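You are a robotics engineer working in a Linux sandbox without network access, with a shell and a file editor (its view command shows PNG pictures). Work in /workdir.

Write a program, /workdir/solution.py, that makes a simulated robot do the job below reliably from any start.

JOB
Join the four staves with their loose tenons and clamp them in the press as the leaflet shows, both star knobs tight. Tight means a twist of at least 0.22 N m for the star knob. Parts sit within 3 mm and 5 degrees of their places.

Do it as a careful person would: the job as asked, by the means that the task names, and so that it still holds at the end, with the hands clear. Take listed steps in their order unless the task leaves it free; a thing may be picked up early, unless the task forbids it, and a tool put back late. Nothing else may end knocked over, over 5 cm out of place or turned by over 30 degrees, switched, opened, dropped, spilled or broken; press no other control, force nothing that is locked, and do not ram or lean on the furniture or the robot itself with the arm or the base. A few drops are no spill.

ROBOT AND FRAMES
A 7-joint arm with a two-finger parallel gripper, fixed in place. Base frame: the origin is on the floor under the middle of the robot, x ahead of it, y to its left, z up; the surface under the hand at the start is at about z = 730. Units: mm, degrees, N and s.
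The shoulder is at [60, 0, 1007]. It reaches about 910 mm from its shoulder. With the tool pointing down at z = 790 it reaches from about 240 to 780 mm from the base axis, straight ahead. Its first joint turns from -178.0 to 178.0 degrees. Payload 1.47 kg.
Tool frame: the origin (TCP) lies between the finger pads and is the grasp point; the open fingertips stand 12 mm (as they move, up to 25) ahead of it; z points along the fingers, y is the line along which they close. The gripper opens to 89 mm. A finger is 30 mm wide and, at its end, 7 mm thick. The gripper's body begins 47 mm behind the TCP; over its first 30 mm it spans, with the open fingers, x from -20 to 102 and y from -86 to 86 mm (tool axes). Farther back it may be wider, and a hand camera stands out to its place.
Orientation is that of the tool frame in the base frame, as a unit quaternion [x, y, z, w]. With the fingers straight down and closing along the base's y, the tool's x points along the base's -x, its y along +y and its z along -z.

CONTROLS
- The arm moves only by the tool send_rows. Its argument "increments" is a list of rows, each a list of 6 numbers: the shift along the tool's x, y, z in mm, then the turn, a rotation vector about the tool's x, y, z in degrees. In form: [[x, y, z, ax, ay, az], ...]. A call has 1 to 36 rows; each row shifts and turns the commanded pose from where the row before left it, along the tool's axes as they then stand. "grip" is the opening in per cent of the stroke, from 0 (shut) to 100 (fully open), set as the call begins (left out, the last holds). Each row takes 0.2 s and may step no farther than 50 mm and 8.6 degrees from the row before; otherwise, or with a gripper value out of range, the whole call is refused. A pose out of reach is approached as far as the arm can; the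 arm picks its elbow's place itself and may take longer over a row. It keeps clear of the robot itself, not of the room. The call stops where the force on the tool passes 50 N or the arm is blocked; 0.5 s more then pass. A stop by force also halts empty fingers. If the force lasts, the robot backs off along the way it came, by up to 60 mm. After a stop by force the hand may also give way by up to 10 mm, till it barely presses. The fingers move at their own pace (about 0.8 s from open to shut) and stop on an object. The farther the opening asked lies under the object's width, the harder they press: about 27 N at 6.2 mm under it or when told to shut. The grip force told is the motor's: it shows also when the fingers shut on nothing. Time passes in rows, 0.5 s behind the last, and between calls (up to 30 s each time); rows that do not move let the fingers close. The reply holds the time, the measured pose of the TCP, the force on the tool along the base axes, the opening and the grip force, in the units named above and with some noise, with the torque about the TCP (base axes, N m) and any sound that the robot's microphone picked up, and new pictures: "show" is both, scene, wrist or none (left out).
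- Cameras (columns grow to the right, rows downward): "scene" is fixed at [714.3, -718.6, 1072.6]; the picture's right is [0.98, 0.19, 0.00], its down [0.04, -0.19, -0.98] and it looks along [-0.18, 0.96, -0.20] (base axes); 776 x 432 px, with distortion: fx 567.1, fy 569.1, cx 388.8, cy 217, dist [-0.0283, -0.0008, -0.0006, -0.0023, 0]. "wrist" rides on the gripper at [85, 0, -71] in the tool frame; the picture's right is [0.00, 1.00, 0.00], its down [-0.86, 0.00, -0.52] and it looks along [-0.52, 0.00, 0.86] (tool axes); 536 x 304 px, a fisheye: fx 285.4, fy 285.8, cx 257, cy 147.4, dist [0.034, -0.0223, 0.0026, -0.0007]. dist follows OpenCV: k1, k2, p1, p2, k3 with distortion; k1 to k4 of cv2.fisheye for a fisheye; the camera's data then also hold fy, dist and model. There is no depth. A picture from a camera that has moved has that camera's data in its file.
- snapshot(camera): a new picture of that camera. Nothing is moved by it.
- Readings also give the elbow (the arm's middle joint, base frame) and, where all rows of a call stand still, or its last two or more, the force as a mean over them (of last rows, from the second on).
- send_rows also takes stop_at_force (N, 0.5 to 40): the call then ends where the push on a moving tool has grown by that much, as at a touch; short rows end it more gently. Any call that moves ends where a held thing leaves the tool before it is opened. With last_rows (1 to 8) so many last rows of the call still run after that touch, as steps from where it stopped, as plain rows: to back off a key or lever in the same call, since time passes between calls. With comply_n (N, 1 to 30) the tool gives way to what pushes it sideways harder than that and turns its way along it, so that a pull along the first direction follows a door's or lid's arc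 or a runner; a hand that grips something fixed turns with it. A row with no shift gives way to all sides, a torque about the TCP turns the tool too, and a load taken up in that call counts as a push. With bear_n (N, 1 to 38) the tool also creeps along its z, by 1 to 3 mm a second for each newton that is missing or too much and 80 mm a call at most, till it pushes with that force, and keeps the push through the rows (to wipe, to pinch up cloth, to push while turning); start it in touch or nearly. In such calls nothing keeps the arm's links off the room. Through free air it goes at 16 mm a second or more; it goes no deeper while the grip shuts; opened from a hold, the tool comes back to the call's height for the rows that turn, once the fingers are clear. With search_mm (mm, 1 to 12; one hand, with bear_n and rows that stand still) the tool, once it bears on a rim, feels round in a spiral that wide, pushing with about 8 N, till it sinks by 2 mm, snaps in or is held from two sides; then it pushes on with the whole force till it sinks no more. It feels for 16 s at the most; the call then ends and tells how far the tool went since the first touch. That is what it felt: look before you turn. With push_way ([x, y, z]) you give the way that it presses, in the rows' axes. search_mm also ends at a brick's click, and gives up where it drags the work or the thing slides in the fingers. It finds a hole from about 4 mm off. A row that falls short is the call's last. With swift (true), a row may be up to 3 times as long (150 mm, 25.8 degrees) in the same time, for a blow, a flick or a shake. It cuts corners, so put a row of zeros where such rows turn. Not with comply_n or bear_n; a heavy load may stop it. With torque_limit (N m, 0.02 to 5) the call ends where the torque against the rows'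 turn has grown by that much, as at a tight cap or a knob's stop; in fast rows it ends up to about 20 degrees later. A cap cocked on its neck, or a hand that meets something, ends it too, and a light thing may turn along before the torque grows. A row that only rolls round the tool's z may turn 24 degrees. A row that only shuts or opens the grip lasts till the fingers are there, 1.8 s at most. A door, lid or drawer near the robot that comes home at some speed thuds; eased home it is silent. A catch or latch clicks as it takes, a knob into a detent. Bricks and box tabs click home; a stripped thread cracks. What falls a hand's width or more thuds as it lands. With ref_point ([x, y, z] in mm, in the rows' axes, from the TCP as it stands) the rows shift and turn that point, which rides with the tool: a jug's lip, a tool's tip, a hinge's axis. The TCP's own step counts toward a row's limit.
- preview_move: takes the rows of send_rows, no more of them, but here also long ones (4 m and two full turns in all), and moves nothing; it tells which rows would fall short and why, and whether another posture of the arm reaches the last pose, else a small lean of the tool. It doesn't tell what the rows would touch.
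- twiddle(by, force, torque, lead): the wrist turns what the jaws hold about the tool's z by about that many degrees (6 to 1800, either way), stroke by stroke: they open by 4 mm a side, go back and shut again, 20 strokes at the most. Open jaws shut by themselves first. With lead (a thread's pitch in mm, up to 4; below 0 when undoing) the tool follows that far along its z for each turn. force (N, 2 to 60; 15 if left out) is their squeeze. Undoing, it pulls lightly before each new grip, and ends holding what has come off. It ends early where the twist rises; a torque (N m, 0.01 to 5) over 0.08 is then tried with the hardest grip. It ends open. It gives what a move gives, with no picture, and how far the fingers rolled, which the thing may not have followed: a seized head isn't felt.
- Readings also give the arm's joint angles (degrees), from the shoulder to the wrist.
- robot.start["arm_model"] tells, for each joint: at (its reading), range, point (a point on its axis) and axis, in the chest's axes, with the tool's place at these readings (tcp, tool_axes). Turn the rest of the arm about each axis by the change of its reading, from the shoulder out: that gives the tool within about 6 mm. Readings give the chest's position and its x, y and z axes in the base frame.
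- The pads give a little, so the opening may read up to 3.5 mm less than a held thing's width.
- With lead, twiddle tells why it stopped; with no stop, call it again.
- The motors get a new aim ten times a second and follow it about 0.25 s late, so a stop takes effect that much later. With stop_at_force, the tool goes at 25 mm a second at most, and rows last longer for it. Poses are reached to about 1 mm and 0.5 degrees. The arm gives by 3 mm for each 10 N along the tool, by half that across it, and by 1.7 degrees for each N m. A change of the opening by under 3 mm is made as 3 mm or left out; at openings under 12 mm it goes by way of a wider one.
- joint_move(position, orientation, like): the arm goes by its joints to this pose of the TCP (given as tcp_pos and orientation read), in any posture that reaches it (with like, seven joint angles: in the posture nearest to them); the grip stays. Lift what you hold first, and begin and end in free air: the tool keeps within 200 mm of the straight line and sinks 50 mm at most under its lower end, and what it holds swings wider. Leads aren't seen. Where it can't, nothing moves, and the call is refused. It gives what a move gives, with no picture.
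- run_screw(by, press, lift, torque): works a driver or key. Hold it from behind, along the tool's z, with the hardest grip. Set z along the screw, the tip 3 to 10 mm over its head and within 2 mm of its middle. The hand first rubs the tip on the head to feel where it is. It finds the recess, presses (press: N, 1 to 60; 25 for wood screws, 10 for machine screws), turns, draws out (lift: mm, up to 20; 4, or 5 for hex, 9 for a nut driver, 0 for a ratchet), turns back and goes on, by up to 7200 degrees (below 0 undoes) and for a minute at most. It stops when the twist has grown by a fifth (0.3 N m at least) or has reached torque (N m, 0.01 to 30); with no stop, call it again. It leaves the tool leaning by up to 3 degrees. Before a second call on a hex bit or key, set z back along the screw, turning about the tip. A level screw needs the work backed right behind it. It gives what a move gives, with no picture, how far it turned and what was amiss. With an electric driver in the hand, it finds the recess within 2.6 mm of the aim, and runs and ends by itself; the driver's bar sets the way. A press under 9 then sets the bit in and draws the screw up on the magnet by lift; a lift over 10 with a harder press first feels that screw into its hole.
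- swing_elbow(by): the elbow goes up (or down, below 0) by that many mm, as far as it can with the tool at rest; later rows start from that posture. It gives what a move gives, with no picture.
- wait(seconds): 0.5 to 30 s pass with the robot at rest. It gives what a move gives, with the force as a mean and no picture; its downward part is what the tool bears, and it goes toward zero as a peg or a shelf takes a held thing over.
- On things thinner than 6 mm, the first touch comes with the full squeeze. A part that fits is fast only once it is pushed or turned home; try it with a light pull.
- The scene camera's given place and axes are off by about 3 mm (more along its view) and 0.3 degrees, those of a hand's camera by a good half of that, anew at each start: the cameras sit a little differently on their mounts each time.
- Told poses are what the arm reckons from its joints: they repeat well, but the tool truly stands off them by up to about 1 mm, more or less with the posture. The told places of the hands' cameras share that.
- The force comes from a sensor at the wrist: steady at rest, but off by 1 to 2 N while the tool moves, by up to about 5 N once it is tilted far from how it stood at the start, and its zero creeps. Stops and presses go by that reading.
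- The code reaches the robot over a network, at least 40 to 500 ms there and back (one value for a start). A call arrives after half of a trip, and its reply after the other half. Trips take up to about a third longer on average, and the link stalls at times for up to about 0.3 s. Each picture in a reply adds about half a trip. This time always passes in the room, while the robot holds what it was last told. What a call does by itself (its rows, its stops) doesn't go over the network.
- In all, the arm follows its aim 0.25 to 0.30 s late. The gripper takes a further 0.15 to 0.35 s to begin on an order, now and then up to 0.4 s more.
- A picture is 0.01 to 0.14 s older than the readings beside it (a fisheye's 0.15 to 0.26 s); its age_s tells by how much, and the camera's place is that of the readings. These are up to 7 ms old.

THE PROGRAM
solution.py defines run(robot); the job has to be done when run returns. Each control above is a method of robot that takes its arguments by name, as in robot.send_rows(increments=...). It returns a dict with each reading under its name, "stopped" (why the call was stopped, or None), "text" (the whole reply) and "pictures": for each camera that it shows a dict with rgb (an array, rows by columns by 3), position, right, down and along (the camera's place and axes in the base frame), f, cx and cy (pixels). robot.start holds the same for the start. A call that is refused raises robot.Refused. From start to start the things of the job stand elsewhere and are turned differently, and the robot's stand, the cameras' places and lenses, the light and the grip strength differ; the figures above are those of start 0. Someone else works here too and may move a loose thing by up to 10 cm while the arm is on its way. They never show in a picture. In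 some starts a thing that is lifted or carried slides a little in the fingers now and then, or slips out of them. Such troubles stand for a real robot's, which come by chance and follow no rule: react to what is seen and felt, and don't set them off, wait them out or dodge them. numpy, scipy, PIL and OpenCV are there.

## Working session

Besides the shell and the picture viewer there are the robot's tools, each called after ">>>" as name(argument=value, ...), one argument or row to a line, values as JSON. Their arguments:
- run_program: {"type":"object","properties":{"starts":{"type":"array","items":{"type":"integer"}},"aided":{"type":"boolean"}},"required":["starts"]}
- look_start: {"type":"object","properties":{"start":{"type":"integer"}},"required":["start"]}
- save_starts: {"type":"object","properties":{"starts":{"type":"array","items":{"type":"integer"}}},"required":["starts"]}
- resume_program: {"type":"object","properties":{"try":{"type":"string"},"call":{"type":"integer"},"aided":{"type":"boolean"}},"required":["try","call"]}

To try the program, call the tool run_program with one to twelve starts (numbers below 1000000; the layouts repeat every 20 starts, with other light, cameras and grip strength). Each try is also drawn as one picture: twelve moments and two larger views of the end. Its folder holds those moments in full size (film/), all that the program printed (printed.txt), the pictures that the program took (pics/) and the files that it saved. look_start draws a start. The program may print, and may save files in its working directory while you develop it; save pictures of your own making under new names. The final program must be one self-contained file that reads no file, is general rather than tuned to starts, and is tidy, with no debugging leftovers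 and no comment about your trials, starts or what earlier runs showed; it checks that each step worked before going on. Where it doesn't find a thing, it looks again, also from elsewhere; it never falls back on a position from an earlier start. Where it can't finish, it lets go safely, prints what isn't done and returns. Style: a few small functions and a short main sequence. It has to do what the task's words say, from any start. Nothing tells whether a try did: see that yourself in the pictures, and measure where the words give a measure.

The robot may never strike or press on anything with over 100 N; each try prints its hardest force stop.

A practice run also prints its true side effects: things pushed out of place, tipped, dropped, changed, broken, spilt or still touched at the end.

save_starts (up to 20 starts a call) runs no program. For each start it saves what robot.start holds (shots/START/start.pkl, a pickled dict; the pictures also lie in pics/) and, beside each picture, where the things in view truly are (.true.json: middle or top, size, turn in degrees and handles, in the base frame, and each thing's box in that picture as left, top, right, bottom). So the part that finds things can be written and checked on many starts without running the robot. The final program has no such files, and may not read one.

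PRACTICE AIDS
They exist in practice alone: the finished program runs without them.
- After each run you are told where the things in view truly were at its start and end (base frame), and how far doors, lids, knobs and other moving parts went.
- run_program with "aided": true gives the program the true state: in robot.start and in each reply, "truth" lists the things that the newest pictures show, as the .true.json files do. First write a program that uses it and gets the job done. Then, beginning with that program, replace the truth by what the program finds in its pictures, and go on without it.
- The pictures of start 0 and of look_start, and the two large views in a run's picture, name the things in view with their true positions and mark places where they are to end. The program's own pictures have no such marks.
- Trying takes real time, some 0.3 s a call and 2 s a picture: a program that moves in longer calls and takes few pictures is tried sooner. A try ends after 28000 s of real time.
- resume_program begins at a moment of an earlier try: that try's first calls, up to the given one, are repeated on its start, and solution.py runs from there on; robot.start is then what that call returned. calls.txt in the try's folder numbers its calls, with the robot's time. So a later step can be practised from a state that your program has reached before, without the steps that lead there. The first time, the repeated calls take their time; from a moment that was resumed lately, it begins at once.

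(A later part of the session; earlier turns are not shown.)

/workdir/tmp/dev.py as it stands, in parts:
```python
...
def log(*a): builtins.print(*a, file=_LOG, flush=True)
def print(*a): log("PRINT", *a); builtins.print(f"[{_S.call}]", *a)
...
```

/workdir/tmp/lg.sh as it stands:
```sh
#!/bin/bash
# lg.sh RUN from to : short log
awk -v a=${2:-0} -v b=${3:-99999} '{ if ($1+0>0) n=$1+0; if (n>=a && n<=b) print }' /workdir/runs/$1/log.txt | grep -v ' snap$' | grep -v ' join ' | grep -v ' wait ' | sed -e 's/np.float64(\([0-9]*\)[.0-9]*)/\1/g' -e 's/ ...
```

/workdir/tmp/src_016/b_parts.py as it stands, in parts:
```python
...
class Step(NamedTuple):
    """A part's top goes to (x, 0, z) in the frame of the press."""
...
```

```bash
cd /workdir; for s in 17 9; do grep -E 'TRIAL|EXP|PRINT|Trace' runs/018_start$s/log.txt | sed -e 's/TRIAL //' -e 's/  */ /g' -e 's/ f2.5//' -e 's/stopped/ST/' -e 's/\[ /[/g' -e 's/ \]/]/g' -e 's/F\[[^ ]* [^ ]* \([^]]*\)\]/F\1/' -e 's/\. / /g'  | cut -c1-100 > tmp/o$s.txt; done; paste -d'|' tmp/o17.txt <(sed 's/.* at //' tmp/o9.txt) | sed -e 's/ @[0-9]*//g' -e 's/^\(...\)[a-z]*/\1/'
```

```text
bar 0 6 0 at [0.6 6.2 -0.1] h -0.3 F-1.7 M0.00 ST|[-0.2 6.2 -0.1] h -0.5 F-1.7 M0.00 ST
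bar 0 0 0 at [-0.1 0.1 -0.1] h -6.8 F-0.1 M0.04|[0.3 0.1 -0.1] h -6.8 F0.1 M0.02
bar 0 0 0 f2 at [0.1 0.1 0.4] h -6.2 F-0.2 M-0.04|[0.1 -0.3 -0.1] h -5.4 F-0.2 M0.06
bar 0 0 0 f1.5 at [0.1 -0.4 -0.1] h -5.7 F-0.1 M0.01|[-0.2 0.2 0.4] h -7.1 F0.1 M0.03
bar 0 0 0 f1.5 at [-0.1 0.3 -0.1] h -7.5 F0.3 M0.04|[0.3 -0.5 -0.1] h -6.2 F-0.2 M0.04
bar 0 0 0 f1 at [0.2 -0.2 0.3] h -2.0 F-0.4 M0.04 ST|[0.1 0.4 -0.1] h -6.4 F0 M-0.04
bar 0 6 0 f1.5 at [0.1 6.1 -0.3] h -0.5 F-2 M0.02 ST|[-0.4 6.2 -0.1] h -0.2 F-1 M-0.11 ST
bar 0 1.5 0 at [0.4 2 0.3] h -0.9 F-0.2 M-0.04 ST|[0.1 1.3 0.1] h -6.3 F-0.3 M0.04
bar 0 -1.5 0 at [-0.5 -1.7 -0.3] h -1.5 F-1.2 M0.11 ST|[-0.2 -0.8 -0.1] h -6.4 F-0.4 M0.04
bar 1.5 0 0 at [1.3 -0.6 0.2] h -6.1 F-0.4 M-0.06|[1 -0.7 -0.1] h -1.6 F0.3 M0.01 ST
bar -1.5 0 0 at [-1.1 0.3 0.2] h -5.9 F0.3 M0.05|[-0.9 -0.1 0.] h -5.8 F0.1 M0.04
bar 0 2.2 0 at [0.1 1.7 -0.3] h -1.0 F-0.3 M-0.05 ST|[0.1 2.8 -0.1] h -0.3 F-1.4 M0.03 ST
bar 0 -2.2 0 at [0.1 -1.6 0.5] h -2.4 F0.5 M-0.07 ST|[-0 -2.7 -0.1] h -0.3 F-1.8 M-0.04 ST
bar 2.2 0 0 at [2.9 -0 -0.5] h -0.5 F-1.5 M0.10 ST|[1.2 -0.4 -0.1] h -4.4 F-0.5 M-0.06 ST
bar -2.2 0 0 at [-2.5 0.1 0.1] h -0.3 F-2 M0.31 ST|[-0.9 0.4 0.3] h -1.5 F-0.3 M0.01 ST
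bar 0 3 0 at [-0.2 2.7 0.1] h 0.2 F-0.9 M0.16 ST|[-0.4 3.6 0.3] h -0.5 F-1.5 M0.04 ST
bar 0 -3 0 at [0 -2.9 0.1] h -0.1 F-1 M0.07 ST|[-0.2 -3.2 -0.2] h -0.4 F-1.6 M-0.04 ST
bar 3 0 0 at [4 -0.2 -0.4] h -0.4 F-1.5 M0.04 ST|[3.3 -0.8 -0.2] h -0.4 F-1.8 M0.02 ST
bar -3 0 0 at [-3.2 -0.7 0.] h -0.4 F-0.2 M0.06 ST|[-3.2 0.9 -0.2] h -0.4 F-1.7 M0.04 ST
bar 0 0 0.6 at [0.2 0.3 0.6] h -2.6 F0.4 M-0.05 ST|[-0.1 -0.7 0.8] h -1.2 F0.1 M0.02 ST
bar 0 6 0 at [0 6.6 0.3] h -0.6 F-1.6 M-0.01 ST|[-0.2 6.7 0.3] h -0.4 F-1.5 M0.13 ST
bar 0 0 -0.6 at [-0.2 -0.6 -0.8] h -1.8 F0.3 M0.02 ST|[0.7 -0.9 -0.7] h -0.8 F-1.3 M0.22 ST
bar 0 6 0 at [0.2 6.6 -0.3] h -0.8 F-2.1 M-0.08 ST|[-0.4 6.8 -0.3] h -0.4 F-1.6 M0.04 ST
bar 0 0 0.9 at [-0.1 -0.5 0.9] h -1.1 F-1.1 M-0.03 ST|[-0.2 -0.8 0.9] h -1.0 F-1.2 M-0.12 ST
bar 0 6 0 at [0.3 6.6 0.5] h -0.7 F-1.6 M-0.10 ST|[0.3 6.7 0.5] h -0.3 F-2.5 M-0.14 ST
bar 0 0 -0.9 at [0.2 -0.2 -1.2] h -0.5 F-1.8 M-0.08 ST|[-0.2 -0.2 -1.1] h -0.7 F-1.2 M-0.13 ST
bar 0 6 0 at [0.6 6.3 0.3] h -0.7 F-2 M-0.02 ST|[-0.1 5.8 -0.2] h -0.7 F-1 M-0.10 ST
bar 0 2.5 1 at [-0.6 2.7 0.9] h -1.4 F-1.4 M0.21 ST|[0.3 2.6 0.8] h -1.3 F-0.6 M0.14 ST
bar 0 6 0 at [0.1 5.6 0.1] h -0.2 F-1.2 M0.08 ST|[-0.4 6.2 0.3] h -0.7 F-1.7 M-0.04 ST
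bar 0 -2.5 1 f2 at [0 -2.8 1.1] h -2.3 F-1.3 M-0.16 ST|[0.2 -2.4 0.8] h -1.9 F-0.8 M-0.13 ST
bar 0 6 0 at [0.8 6.5 -0.3] h -0.8 F-1.8 M-0.05 ST|[0.8 5.8 0.4] h -0.7 F-1.7 M-0.01 ST
bar 0 2.5 -1 f1.5 at [0.1 2.1 -1.] h -1.1 F-0.4 M-0.01 ST|[-1.1 2.6 -1.4] h -0.8 F-0.3 M-0.05 ST
bar 0 6 0 at [0.1 6.2 0.1] h -0.6 F-1.3 M-0.04 ST|[0.8 6.1 0.] h -0.6 F-2.2 M0.02 ST
bar 0 -2.5 -1 f1.5 at [-0.1 -2.4 -0.9] h -1.6 F-0.2 M-0.00 ST|[-0.2 -2.5 -1.] h -0.8 F-0.1 M0.05 ST
bar 0 6 0 at [0.1 5.9 -0.3] h 0.5 F-0.9 M0.14 ST|[-0.3 5.9 0.1] h -0.7 F-1.6 M-0.07 ST
bar 0 2.5 1 f1 at [0.3 2.6 0.7] h -0.1 F-0.1 M0.03 ST|[-0 2.3 0.8] h -0.3 F0 M0.03 ST
bar 0 6 0 at [-0.4 5.9 0.5] h -0.7 F-1.7 M-0.08 ST|[0.1 6.4 0.3] h -0.8 F-1.6 M0.01 ST
kno 0 6 0 at [-0.3 6.2 -0.1] h -0.4 F-0.4 M0.02 ST|[-0.5 6.3 0.] h -0.5 F-0.3 M-0.04 ST
kno 0 0 0 at [-0.5 0.1 0.1] h -8.1 F-0.7 M-0.03 ST|[0.1 -0 0.] h -8.1 F-0.5 M-0.04 ST
kno 0 1 0 at [1.2 0.7 -0.1] h -0.5 F-0.6 M-0.03 ST|[0.1 0.4 0.] h -8.1 F-0.4 M0.01 ST
kno 0 -1 0 at [-0.7 -1.2 0.1] h -8.3 F-0.4 M-0.04 ST|[0.1 -0.2 0.] h -8.1 F0.4 M0.15 ST
kno 1 0 0 at [1.1 0.7 -0.1] h -0.5 F-0.5 M0.05 ST|[-0.2 -0.9 -0.2] h -8.3 F-0.5 M0.01 ST
kno -1 0 0 at [-0.7 -0.2 -0.1] h -0.6 F-0.1 M-0.03 ST|[-1.3 0.2 0.2] h -0.7 F-0.7 M-0.02 ST
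kno 0 1.7 0 at [-0.4 1.2 -0.1] h -0.6 F-0.7 M0.02 ST|[0 1.7 0.2] h -0.7 F-0.3 M-0.03 ST
kno 0 -1.7 0 at [-0.8 -1.2 -0.1] h -8.3 F-0.3 M-0.06 ST|[-0.3 -1.2 -0.3] h -8.5 F-0.2 M-0.04 ST
kno 1.7 0 0 at [2.7 -0.1 -0.1] h -0.5 F-0.4 M-0.03 ST|[1.7 -0.7 0.2] h -1.0 F-0.6 M0.00 ST
kno -1.7 0 0 at [-1.6 -0 0.4] h -0.7 F-0.2 M0.02 ST|[-1.3 0.1 -0.3] h -0.8 F-0.2 M-0.00 ST
kno 0 2.4 0 at [0.3 1.9 -0.1] h -0.8 F-0.8 M0.07 ST|[0.2 2.6 0.2] h -1.1 F-0.3 M0.01 ST
kno 0 -2.4 0 at [-0.8 -1.9 -0.] h -8.4 F0.4 M-0.00 ST|[-0.4 -1.7 0.2] h -8.5 F-0.2 M0.05 ST
kno 2.4 0 0 at [2.5 0.3 -0.] h -0.9 F-0.1 M0.06 ST|[2.7 -0.8 -0.3] h -1.2 F-0.6 M-0.04 ST
kno -2.4 0 0 at [-1.6 -0 -0.1] h -0.8 F-0.5 M0.00 ST|[-2.8 0 0.2] h -1.1 F-0.4 M0.00 ST
kno 0 3.2 0 at [-0 2.5 -0.1] h -0.5 F0 M0.00 ST|[0 3.6 0.2] h -1.1 F-0.4 M0.01 ST
kno 0 -3.2 0 at [-0.8 -2.9 -0.1] h -8.5 F-0.5 M-0.06 ST|[-0.2 -3.1 -0.3] h -8.8 F0.7 M0.01 ST
kno 3.2 0 0 at [3.4 0 -0.1] h -0.7 F-0.3 M0.01 ST|[3.8 -0.2 0.2] h -1.2 F-0.5 M0.01 ST
kno -3.2 0 0 at [-2.6 -0 0.2] h -0.5 F0.2 M0.02 ST|[-3.3 -0.2 -0.3] h -1.4 F0.1 M0.02 ST
kno 0 -6 0 at [-0.3 -5.7 0.2] h -1.0 F-0.5 M0.04 ST|[-0 -6.4 0.2] h -1.2 F-0.4 M0.01 ST
kno 0 0 0 at [0.1 -0.5 0.2] h -0.7 F-0.1 M0.03 ST|[0.3 0.5 0.2] h -1.4 F-0.2 M-0.00 ST
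spa 0 6 0 at [4.3 6.3 -0.] h -0.3 F-0.2 M-0.03 ST|[-0.2 5.9 -0.2] h -0.3 F0 M0.01 ST
spa 0 0 0 at [2.2 0.1 -0.] h -6.6 F-0.1 M-0.01|[-0.2 0.1 0.3] h -6.0 F-0.2 M-0.01
spa 0 1 0 at [2.5 0.5 -0.] h -7.7 F0 M-0.02|[0.6 1.1 -0.1] h -1.2 F0.1 M-0.02 ST
spa 0 -1 0 at [2.8 -0.8 0.] h -5.2 F0.2 M-0.04 ST|[-0.4 -1 -0.1] h -6.1 F-0.1 M0.01
spa 1 0 0 at [3.8 -0 -0.] h -6.6 F0.5 M0.05|[1.4 0.2 -0.2] h -6.3 F-0.1 M-0.01
spa -1 0 0 at [2.8 0.3 -0.] h -1.2 F-0.1 M0.05 ST|[-0.6 -0 0.3] h -1.4 F-0 M0.02 ST
spa 0 1.7 0 at [3.5 1.4 -0.] h -1.2 F-0 M-0.04 ST|[-1 1.8 -0.1] h -0.3 F-0 M-0.01 ST
spa 0 -1.7 0 at [3.6 -0.9 -0.] h -0.7 F-0.3 M-0.04 ST|[0.2 -1.2 -0.1] h -0.8 F-0.8 M-0.08 ST
spa 1.7 0 0 at [5.6 -0.6 0.] h -0.3 F-0.4 M0.00 ST|[2.3 -0.6 -0.1] h -0.3 F-0.1 M0.01 ST
spa -1.7 0 0 at [1.7 0.1 0.] h -0.3 F-0.2 M0.02 ST|[-1.8 0.2 0.3] h -0.3 F-0.3 M0.05 ST
spa 0 2.4 0 at [4.2 2.7 -0.] h -0.5 F-0.1 M0.01 ST|[0.2 2.2 -0.2] h -0.3 F-0.1 M-0.01 ST
spa 0 -2.4 0 at [4.1 -2.6 0.] h -0.6 F-0.2 M-0.03 ST|[0.1 -2.3 -0.2] h -0.4 F0.3 M-0.01 ST
spa 2.4 0 0 at [3.8 -0.4 -0.] h -6.8 F-0.1 M0.03|[2.4 -0.3 0.3] h -0.5 F-0.4 M-0.03 ST
spa -2.4 0 0 at [2.3 0.4 0.] h -0.3 F0.4 M0.02 ST|[-2.8 0.5 -0.2] h -0.5 F-0.3 M-0.01 ST
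spa 0 -6 0 at [3.7 -6.6 0.] h -0.3 F-0.2 M-0.03 ST|[0.1 -6.2 -0.2] h -0.4 F-0.3 M0.01 ST
spa 0 0 0 at [2.3 0.2 -0.] h -6.8 F-0.1 M0.05|[-0 -0.2 0.3] h -6.4 F-0.3 M0.03
wal 0 6 0 at [0.1 6.5 0.] h -0.0 F0.2 M0.07 ST|[-0 5.4 -0.] h -0.0 F-0.7 M-0.06 ST
wal 0 0 0 at [0.3 -0.2 0.] h -0.8 F-0.4 M0.02 ST|[0.1 -0.1 0.1] h 0.2 F-1.4 M0.18 ST
wal 0 1 0 at [-0.2 1.2 -0.1] h 0.3 F-0.6 M-0.06 ST|[-0.1 1.1 0.1] h 0.5 F-0.2 M-0.01 ST
wal 0 -1 0 at [0.3 -1.4 0.] h -0.3 F-2.5 M-0.24 ST|[-0.4 -1 -0.4] h -0.1 F-1.2 M-0.08 ST
wal 1 0 0 at [0.9 0.5 -0.1] h -1.9 F-0.2 M0.03 ST|[1.3 0.2 -0.] h -1.8 F-0.6 M0.13 ST
wal -1 0 0 at [-1.2 -0.2 0.] h -6.9 F-0 M0.00|[-0.9 0.1 -0.] h -1.1 F-1.3 M-0.16 ST
wal 0 1.7 0 at [0.5 1.7 0.] h 0.1 F-1.1 M-0.12 ST|[-0.8 1.7 0.1] h 0.1 F-1.6 M-0.11 ST
wal 0 -1.7 0 at [-0.4 -1.8 0.1] h 0.6 F-0.3 M-0.01 ST|[0 -1.6 0.1] h 0.2 F-0.8 M-0.13 ST
wal 1.7 0 0 at [1.6 -0.1 0.] h -1.1 F0 M-0.01 ST|[1.5 -0.3 -0.] h 0.4 F0.3 M-0.03 ST
wal -1.7 0 0 at [-1.4 -0 0.] h -6.1 F0.1 M0.10|[-1.6 -0.1 -0.] h -0.7 F-0.1 M0.01 ST
wal 0 2.4 0 at [-0.3 2.2 0.1] h 0.6 F-0.5 M-0.06 ST|[0.2 2.7 0.1] h 0.1 F-1.3 M-0.13 ST
wal 0 -2.4 0 at [-0.2 -2.4 -0.5] h 0.2 F0.1 M-0.03 ST|[-0 -2.9 0.1] h -0.0 F-1.2 M0.12 ST
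wal 2.4 0 0 at [2.3 0.6 0.] h -1.0 F-1 M0.06 ST|[2.2 0 -0.1] h -0.9 F-0.5 M0.09 ST
wal -2.4 0 0 at [-2.1 -0.1 0.2] h 0.4 F-0.4 M0.02 ST|[-2.6 -0.1 -0.] h -0.3 F-0.5 M-0.02 ST
wal 0 0 0.5 at [-0.8 -0.4 0.5] h 0.8 F-0 M-0.06 ST|[-0 0.3 0.5] h -0.1 F-2.4 M-0.23 ST
wal 0 0 -0.5 at [0 0.1 -0.3] h 0.5 F-1.4 M-0.06 ST|[0.3 0 -0.6] h -0.1 F-1.4 M-0.02 ST
wal 0 0 1 at [0.4 -0.4 0.6] h -0.0 F-1.4 M-0.13 ST|[-0.3 0.5 1.] h 0.1 F-1.3 M-0.03 ST
wal 0 0 -1 at [-0.5 -0.2 -0.7] h 0.5 F-0.5 M-0.02 ST|[0.3 -0.4 -1.1] h 0.2 F-1.1 M-0.10 ST
wal 0 1.5 0.75 at [0.3 1.6 0.4] h -0.3 F0 M0.03 ST|[0 1.5 1.] h -0.3 F-1 M-0.00 ST
wal 0 -1.5 0.75 at [-0.1 -1.2 0.9] h 0.2 F-1.1 M-0.10 ST|[-0.3 -1.6 0.5] h 0.4 F0 M-0.05 ST
wal 0 6 0 at [-0 6.2 0.3] h -0.2 F-2.2 M0.15 ST|[0.2 5.9 -0.] h -0.1 F-1.3 M0.08 ST
wal 0 0 0 at [0.3 -0 -0.2] h -0.3 F-1.3 M0.03 ST|[-0 0.3 -0.] h -1.3 F-1.8 M0.19 ST
ten 0 6 0 at [-0 6 0.2] h 2.7 F-0.2 M0.04 ST|[-0.5 6.6 0.3] h 9.9 F-0.1 M0.00 ST
ten 0 0 0 at [0 0.2 -0.3] h -0.1 F0.2 M0.02 ST|[0.5 -0.2 -0.2] h 10.1 F0.1 M0.01 ST
ten 0 1 0 at [-0.2 0.5 0.2] h -6.7 F0.3 M0.01|[-0.4 0.8 -0.2] h 10.2 F-0.2 M-0.01 ST
ten 0 -1 0 at [-0 -0 0.2] h -6.3 F0 M0.01|[-0.4 -1 -0.2] h 10.1 F-0.2 M0.01 ST
ten 1 0 0 at [1.3 -0.8 -0.3] h -6.1 F-0.1 M-0.01|[1.3 0.5 0.3] h 10.0 F-0.3 M-0.03 ST
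ten -1 0 0 at [-0.5 0.2 0.1] h -3.8 F0.4 M0.10 ST|[-0.8 -0.1 -0.2] h 10.1 F-0.2 M0.04 ST
ten 0 1.7 0 at [-0.7 1.8 0.2] h 0.0 F0.1 M-0.01 ST|[0.2 1.8 -0.2] h 9.8 F-0.4 M0.06 ST
ten 0 -1.7 0 at [-0.3 -1.7 -0.3] h -6.3 F-0.1 M0.02|[-0 -2.3 0.3] h 9.7 F0.1 M-0.04 ST
ten 1.7 0 0 at [1.5 -0.5 0.1] h -6.1 F0 M-0.03|[1 0.1 -0.2] h 9.9 F-0.4 M-0.01 ST
ten -1.7 0 0 at [-1.2 0.7 0.1] h 0.1 F-0.3 M0.00 ST|[-1.1 0.2 -0.2] h 10.0 F-0.2 M-0.05 ST
ten 0 2.4 0 at [0.2 2.1 0.1] h 0.0 F-0.1 M0.04 ST|[0.1 2.3 0.3] h 9.9 F0.1 M-0.02 ST
ten 0 -2.4 0 at [-0.2 -2.3 0.1] h 0.1 F-0.5 M0.01 ST|[-0.5 -2.5 -0.2] h 9.7 F-0.4 M-0.00 ST
ten 2.4 0 0 at [1.6 -0.4 -0.3] h -6.0 F0 M0.02 ST|[3 0.1 -0.2] h 9.8 F0.3 M0.02 ST
ten -2.4 0 0 at [-2.7 0.6 0.1] h 0.1 F-0.2 M0.06 ST|[-2.6 0.1 0.3] h 10.0 F-0.5 M-0.05 ST
ten 0 -6 0 at [0.3 -6.3 0.1] h 0.0 F-0.7 M-0.06 ST|[-0.2 -5.8 -0.2] h 10.0 F-0.4 M-0.01 ST
ten 0 0 0 at [0.4 0.4 0.2] h -1.9 F-0.5 M-0.01 ST|[-0.1 -0.3 -0.2] h 9.9 F-0.2 M0.03 ST
```

```bash
cd /workdir
for r in runs/016_* runs/015_*; do r=${r#runs/}; echo -n "${r: -3}: "; tmp/lg.sh $r | awk '/^> seat/{p=$3; printf " |%s",substr(p,1,3); g=$8; sub(/\]/,"",g); next} /grip/{p=""} p&&/stop_at|bear_n/{ match($0,/\} t[0-9]+ \[[^]]*\]/); s=substr($0,RSTART,RLENGTH); n=split(s,a," "); z=a[n]; sub(/\]/,"",z); printf " %s%.0f",(/bear_n/?"S":""),z-g}' | sed 's/-0/0/g' | cut -c1-250; echo; done; for s in 17 9; do grep -E 'refit: press' runs/018_start$s/log.txt | cut -c1-150; done
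```

```text
200:  |wal 6 S3 S3 2 |wal 18 S12 S6 S6 6 -24 |wal 12 S0 |ten 0 |ten 15 S-1 |map 0 |ten -1 |ten 15 S-1 |che 0 |ten -1 |ten -1 |bee 14 S0 |bar 0 |spa 0 |spa 0 |kno -1 |kno -1

201:  |wal 12 S6 S-1 |ten -1 |ten -1 |map 1 |ten 0 |ten 4 S3 3 S2 |che 2 S2 |ten -1 |ten 0 |bee 0 |bar 0 |spa 0 |spa -2 |kno -1 |kno 2

203:  |wal 0 |ten 0 |ten 0 |map 14 S0 |ten 15 S-1 |ten 0 |che 0 |ten -1 |ten 0 |bee 14 S13 14 S8 S-1 |bar 0 |spa 25 S-1

205:  |wal 12 S0 |ten -1 |ten 0 |map 0 |ten 0 |ten 15 S-1 |che 0 |ten 0 |ten 0 |bee 15 S9 S8 8 S8 8 -143 |bee 14 S8 S8 8 S8 8 -143 |bee 8 S8 8 S8 8 S8 8 -144 |bee 8 S8 8 S8 8 S7 7 -143 |bee 9 S-1 |bar 47 S0 |spa 0

207:  |wal 12 S0 |ten 0 |ten -1 |map 0 |ten 14 S8 S6 S0 |ten -1 |che 14 S-1 |ten -1 |ten 15 S0 |bee 8 S-1 |bar 33 S-1

210:  |wal 6 S-1 |ten 0 |ten 0 |map 9 S-1 |ten 0 |ten 14 S-1 |che 0 |ten -1 |ten 0 |bee 7 S6 6 S6 6 S7 6 -137 |bee 8 S8 8 S8 8 S7 7 -139

211:  |wal 4 S-2 |ten 0 |ten -1 |map 0 |ten 15 S0 |ten 0 |che 0 |ten -1 |ten 0 |bee 2 S2 |bar 0 |spa 0 |spa 0 |kno -1

213:  |wal 11 S-1 |ten 0 |ten -1 |map 0 |ten -1 |ten 0 |che 0 |ten -1 |ten -1 |bee 0 |bar 0 |spa 0 |spa 0 |kno 9 S-2 |kno 6 S-2

214:  |wal 5 S-1 |ten -1 |ten -1 |map 15 S1 |ten 15 S-1 |ten -1 |che 0 |ten 1 |ten -1 |bee 0 |bar 46 S0 |spa 25 S0 |spa 0 |kno -1 |kno -4 -225 |kno -1

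215:  |wal 11 S-2 |ten -1 |ten -1 |map 0 |ten -1 |ten -1 |che 0 |ten -1 |ten 0 |bee 0 |bar 0 |spa 0 |spa 1 |kno -2 |kno -1

218:  |wal 12 S0 |ten 1 |ten -1 |map 0 |ten -1 |ten -1 |che 0 |ten 0 |ten -1 |bee 0 |bar 0

219:  |wal 12 S-1 |ten 15 S-1 |ten 15 S-1 |map 0 |ten 0 |ten 0 |che 14 S0 |ten -1 |ten 15 S-1 |bee 14 S8 S8 8 S8 8 -143 |bee 8 S8 8 S7 8 S7 7 -143 |bee 8 S7 7 S7 7 S-2

rt1: 
t12: 
t17: 
rt5: 
refit: press met 0.91 [431.8 351.1 781.9] y-44.9 t0.0 moved [-0.2 -0.6 -0.  -0.2] T[435.0, 350.0, 854.0] y-45.0 t0 d(local)[ 3.   1.5 93.1] (0.0s)
refit: press met 0.91 [436.7 348.1 781.9] y-44.9 t0.0 moved [ 5.3  0.7 -0.  -0.2] T[435.0, 350.0, 854.0] y-45.0 t0 d(local)[-2.5  0.1 93.1] (0.0s)
refit: press met 0.87 [434.3 349.3 782.4] y-44.9 t0.0 moved [ 0.1 -0.3 -0.   0.1] T[435.0, 350.0, 854.0] y-45.0 t0 d(local)[-0.   1.  92.6] (0.0s)
refit: press met 0.89 [434.6 349.4 782.4] y-44.9 t0.0 moved [ 0.3 -0.  -0.   0. ] T[435.0, 350.0, 854.0] y-45.0 t0 d(local)[-0.1  0.7 92.6] (0.0s)
refit: press met 0.90 [434.2 349.3 782.5] y-44.8 t0.0 moved [ 0.1 -0.4  0.   0.1] T[435.0, 350.0, 854.0] y-45.0 t0 d(local)[ 0.   1.1 92.5] (0.0s)
refit: press met 0.88 [433.5 348.1 782.5] y-45.7 t0.0 moved [ 0.3 -1.3 -0.  -0.9] T[434.0, 348.0, 854.0] y-46.0 t0 d(local)[ 0.5  0.3 92.5] (0.0s)
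refit: press met 0.91 [433.  348.  782.5] y-45.9 t0.0 moved [ 0.  -1.8  0.  -1. ] T[434.0, 348.0, 854.0] y-46.0 t0 d(local)[ 0.7  0.7 92.5] (0.0s)
refit: press met 0.88 [433.6 347.6 782.5] y-45.8 t0.0 moved [ 0.7  0.1 -0.   0.1] T[434.0, 348.0, 854.0] y-46.0 t0 d(local)[-0.   0.6 92.5] (0.0s)
refit: press met 0.58 [433.  347.5 782.5] y-45.9 t0.0 moved [ 0.3 -0.4 -0.  -0. ] T[434.0, 348.0, 854.0] y-46.0 t0 d(local)[ 0.4  1.1 92.5] (0.0s)
refit: press met 0.77 [434.4 347.1 782.5] y-45.7 t0.0 moved [ 1.6  0.4 -0.   0.2] T[434.0, 348.0, 854.0] y-46.0 t0 d(local)[-1.   0.3 92.5] (0.0s)
refit: press met 0.85 [505.2 349.  782.1] y-45.1 t0.0 moved [ 0.2 -0.5  0.  -0.2] T[506.0, 350.0, 854.0] y-45.0 t0 d(local)[-0.2  1.2 92.9] (0.0s)
refit: press met 0.84 [506.1 350.1 782.1] y-45.2 t0.0 moved [ 0.   0.9  0.  -0.3] T[506.0, 350.0, 854.0] y-45.0 t0 d(local)[ 0.  -0.1 92.9] (0.0s)
refit: press met 0.86 [505.5 349.5 781.5] y-45.1 t0.0 moved [-0.  -0.3  0.  -0. ] T[506.0, 350.0, 854.0] y-45.0 t0 d(local)[ 0.   0.7 93.5] (0.0s)
refit: press met 0.84 [505.9 349.2 781.5] y-45.2 t0.0 moved [ 0.5 -0.2  0.  -0.1] T[506.0, 350.0, 854.0] y-45.0 t0 d(local)[-0.5  0.6 93.5] (0.0s)
refit: press met 0.90 [505.6 349.3 781.5] y-45.0 t0.0 moved [ 0.2 -0.4  0.   0.1] T[506.0, 350.0, 854.0] y-45.0 t0 d(local)[-0.2  0.8 93.5] (0.0s)
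refit: press met 0.85 [505.  346.9 781.5] y-46.1 t0.0 moved [ 1.3 -2.1  0.  -1.1] T[505.0, 348.0, 854.0] y-46.0 t0 d(local)[-0.8  0.7 93.5] (0.0s)
refit: press met 0.90 [505.3 347.6 781.5] y-46.2 t0.0 moved [ 1.  -1.4  0.  -1.2] T[505.0, 348.0, 854.0] y-46.0 t0 d(local)[-0.5  0.1 93.5] (0.0s)
refit: press met 0.88 [504.1 347.6 781.5] y-46.1 t0.0 moved [-0.9 -0.8  0.   0.1] T[505.0, 348.0, 854.0] y-46.0 t0 d(local)[ 0.3  0.9 93.5] (0.0s)
refit: press met 0.60 [504.4 347.8 781.5] y-46.0 t0.0 moved [-0.8 -0.5  0.   0.1] T[505.0, 348.0, 854.0] y-46.0 t0 d(local)[ 0.3  0.6 93.5] (0.0s)
refit: press met 0.55 [507.6 345.2 781.5] y-46.1 t0.0 moved [ 3.3 -0.   0.   0.1] T[505.0, 348.0, 854.0] y-46.0 t0 d(local)[-3.8  0.1 93.5] (0.0s)
```

```bash
cd /workdir && for r in 015_start17 016_start200 016_start201 016_start213 016_start214 016_start215; do echo "== $r"; python - $r <<'E'
import sys,re
tot=0;j=None;line=''
for l in open(f'/workdir/runs/{sys.argv[1]}/log.txt'):
    if l.startswith('==== tighten') or l.startswith('PRINT') and line:
        if line: print(line,'tot',round(tot))
        line=l.strip()[5:50].replace("(Step(part='knob', ",''); tot=0
    m=re.search(r't\d+ \[([^]]*)\].*F\[([^]]*)\] M\[([^]]*)\].* J7 ([-\d.]+)(.*)',l)
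    if m:
        if 'torque_limit' in l and line:
            d=float(m[4])-j; tot+=d; line+=f" | {d:.0f} z{float(m[1].split(',')[2]):.1f} F{float(m[2].split(',')[2]):.0f} M{float(m[3].split(',')[2]):.2f}{'!' if 'torque' in m[5] else ''}"
        j=float(m[4])
print(line,'tot',round(tot))
E
done 2>&1 | cut -c1-420; grep -A3 'truly, at the end' runs/016_start200/*.txt | head -5; ls runs/016_start200 | grep -v pkl
```

```text
== 015_start17
 tot 0
== 016_start200
tighten x=-138, z=201),) @ | 298 z990.8 F4 M0.02 | 298 z988.7 F3 M-0.04 | 298 z987.7 F3 M0.04 | 298 z986.6 F4 M0.02 | 298 z984.6 F4 M0.02 | 298 z983.2 F4 M0.04 | 298 z981.5 F4 M0.03 | 214 z980.4 F1 M-0.09! tot 2300
tighten x=138, z=201),) @c | 233 z991.3 F5 M0.04 | 233 z989.7 F3 M0.03 | 233 z988.5 F3 M0.03 | 233 z987.4 F3 M0.03 | 233 z986.0 F3 M0.03 | 233 z985.3 F4 M0.04 | 233 z983.5 F3 M0.04 | 233 z983.0 F4 M0.05 | 233 z981.8 F5 M0.10 | 40 z980.4 F1 M0.23! tot 2137
tighten x=-138, z=201),) @ | 2 z983.9 F1 M-0.32! tot 2
tighten x=138, z=201),) @c | 0 z983.9 F0 M0.21! tot 0
== 016_start201
tighten x=-138, z=201),) @ | 238 z992.1 F2 M0.03 | 238 z990.7 F2 M0.02 | 238 z989.8 F4 M0.03 | 238 z988.3 F3 M0.03 | 238 z987.4 F4 M0.03 | 238 z986.4 F4 M0.05 | 238 z984.4 F2 M0.04 | 238 z983.7 F4 M0.04 | 238 z982.0 F2 M0.06 | 210 z980.8 F0 M-0.05! tot 2355
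tighten x=138, z=201),) @c | 293 z992.4 F4 M0.06 | 293 z990.7 F4 M0.06 | 294 z989.3 F4 M0.06 | 294 z987.2 F3 M0.06 | 294 z986.2 F4 M0.07 | 294 z984.4 F4 M0.07 | 294 z982.8 F3 M0.11 | 60 z982.3 F1 M-0.07! tot 2116
tighten x=-138, z=201),) @ | 2 z985.1 F0 M-0.45! tot 2
tighten x=138, z=201),) @c | 2 z985.2 F0 M0.20! tot 2
== 016_start213
tighten x=-138, z=201),) @ | 296 z992.1 F3 M0.04 | 296 z990.4 F3 M0.03 | 296 z989.1 F4 M0.03 | 296 z987.6 F4 M0.04 | 236 z986.2 F3 M0.03 | 296 z984.5 F4 M0.04 | 295 z983.1 F4 M0.02 | 236 z982.4 F3 M0.08 | 179 z980.3 F1 M0.05! tot 2427
tighten x=138, z=201),) @c | 299 z991.6 F3 M0.00 | 298 z989.5 F2 M-0.01 | 298 z987.8 F2 M-0.01 | 298 z986.3 F2 M-0.01 | 298 z985.2 F2 M0.00 | 297 z983.7 F2 M-0.01 | 298 z982.1 F2 M-0.01 | 298 z981.2 F3 M-0.01 | 298 z979.9 F3 M0.00 | 298 z977.7 F2 M-0.02 | 298 z977.8 F5 M0.00 | 297 z974.1 F1 M0.06 tot 3573
 the hand was held up on its way tot 0
 a move was refused: it found no way there; n tot 0
 a move was refused: it found no way there; n tot 0
 a move was refused: it found no way there; n tot 0
 a move was refused: it found no way there; n tot 0
 a move was refused: it found no way there; n tot 0
 a move was refused: it found no way there; n tot 0
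 a move was refused: it found no way there; n tot 0
 not done: tighten knob tot 0
 not done: tighten knob tot 0
 not done: tighten knob tot 0
== 016_start214
tighten x=-138, z=201),) @ | 300 z991.5 F1 M0.01 | 300 z990.8 F3 M-0.02 | 300 z988.8 F3 M0.01 | 300 z986.9 F2 M-0.01 | 300 z985.8 F3 M0.03 | 300 z984.1 F4 M0.01 | 300 z982.3 F2 M0.03 | 300 z980.7 F2 M0.11 | 60 z980.0 F-0 M0.06! tot 2459
tighten x=138, z=201),) @c | 301 z992.6 F5 M0.01 | 300 z991.9 F4 M0.01 | 300 z989.5 F6 M0.01 | 301 z988.8 F5 M0.01 | 300 z987.3 F5 M0.01 | 300 z982.2 F2 M0.02 | 301 z983.8 F5 M0.01 | 300 z982.1 F5 M0.00 | 300 z981.2 F4 M0.00 | 300 z979.4 F6 M0.00 | 299 z978.0 F4 M0.01 | 300 z973.5 F1 M0.05 tot 3603
 a knob is not down and tight yet tot 0
 the press is nowhere to be seen tot 0
 the press is nowhere to be seen tot 0
 the press is nowhere to be seen tot 0
 the press is nowhere to be seen tot 0
 the press is nowhere to be seen tot 0
 the press is nowhere to be seen tot 0
 the press is nowhere to be seen tot 0
 not done: tighten knob tot 0
 not done: tighten knob tot 0
 not done: tighten knob tot 0
== 016_start215
tighten x=-138, z=201),) @ | 290 z991.4 F3 M0.04 | 291 z989.7 F3 M0.05 | 290 z988.4 F3 M0.04 | 290 z986.4 F1 M0.04 | 290 z985.6 F3 M0.03 | 290 z983.6 F4 M0.04 | 290 z982.9 F3 M0.05 | 290 z980.8 F3 M0.11 | 61 z979.3 F-0 M0.04! tot 2383
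tighten x=138, z=201),) @c tot 0
 the knob is not where it was seen tot 0
 the knob is not where it was seen tot 0
 the knob is not where it was seen tot 0
 the knob is not where it was seen tot 0
 the knob is not where it was seen tot 0
 the knob is not where it was seen | 289 z991.5 F3 M0.01 | 288 z989.2 F2 M-0.01 | 289 z987.1 F2 M0.00 | 288 z985.4 F2 M0.00 | 289 z984.7 F2 M0.01 | 288 z983.3 F4 M0.01 | 288 z983.2 F5 M0.01 | 288 z982.3 F6 M0.00 | 289 z980.8 F5 M0.00 | 289 z979.2 F4 M0.01 | 289 z976.4 F2 M0.03 | 288 z974.0 F3 M0.03 tot 3463
 the hand was held up on its way tot 0
 the knob is not where it was seen tot 0
 not done: tighten knob tot 0
 not done: tighten knob tot 0
 not done: tighten knob tot 0
calls.txt
film
film.png
log.txt
pics
printed.txt
solution.py
```

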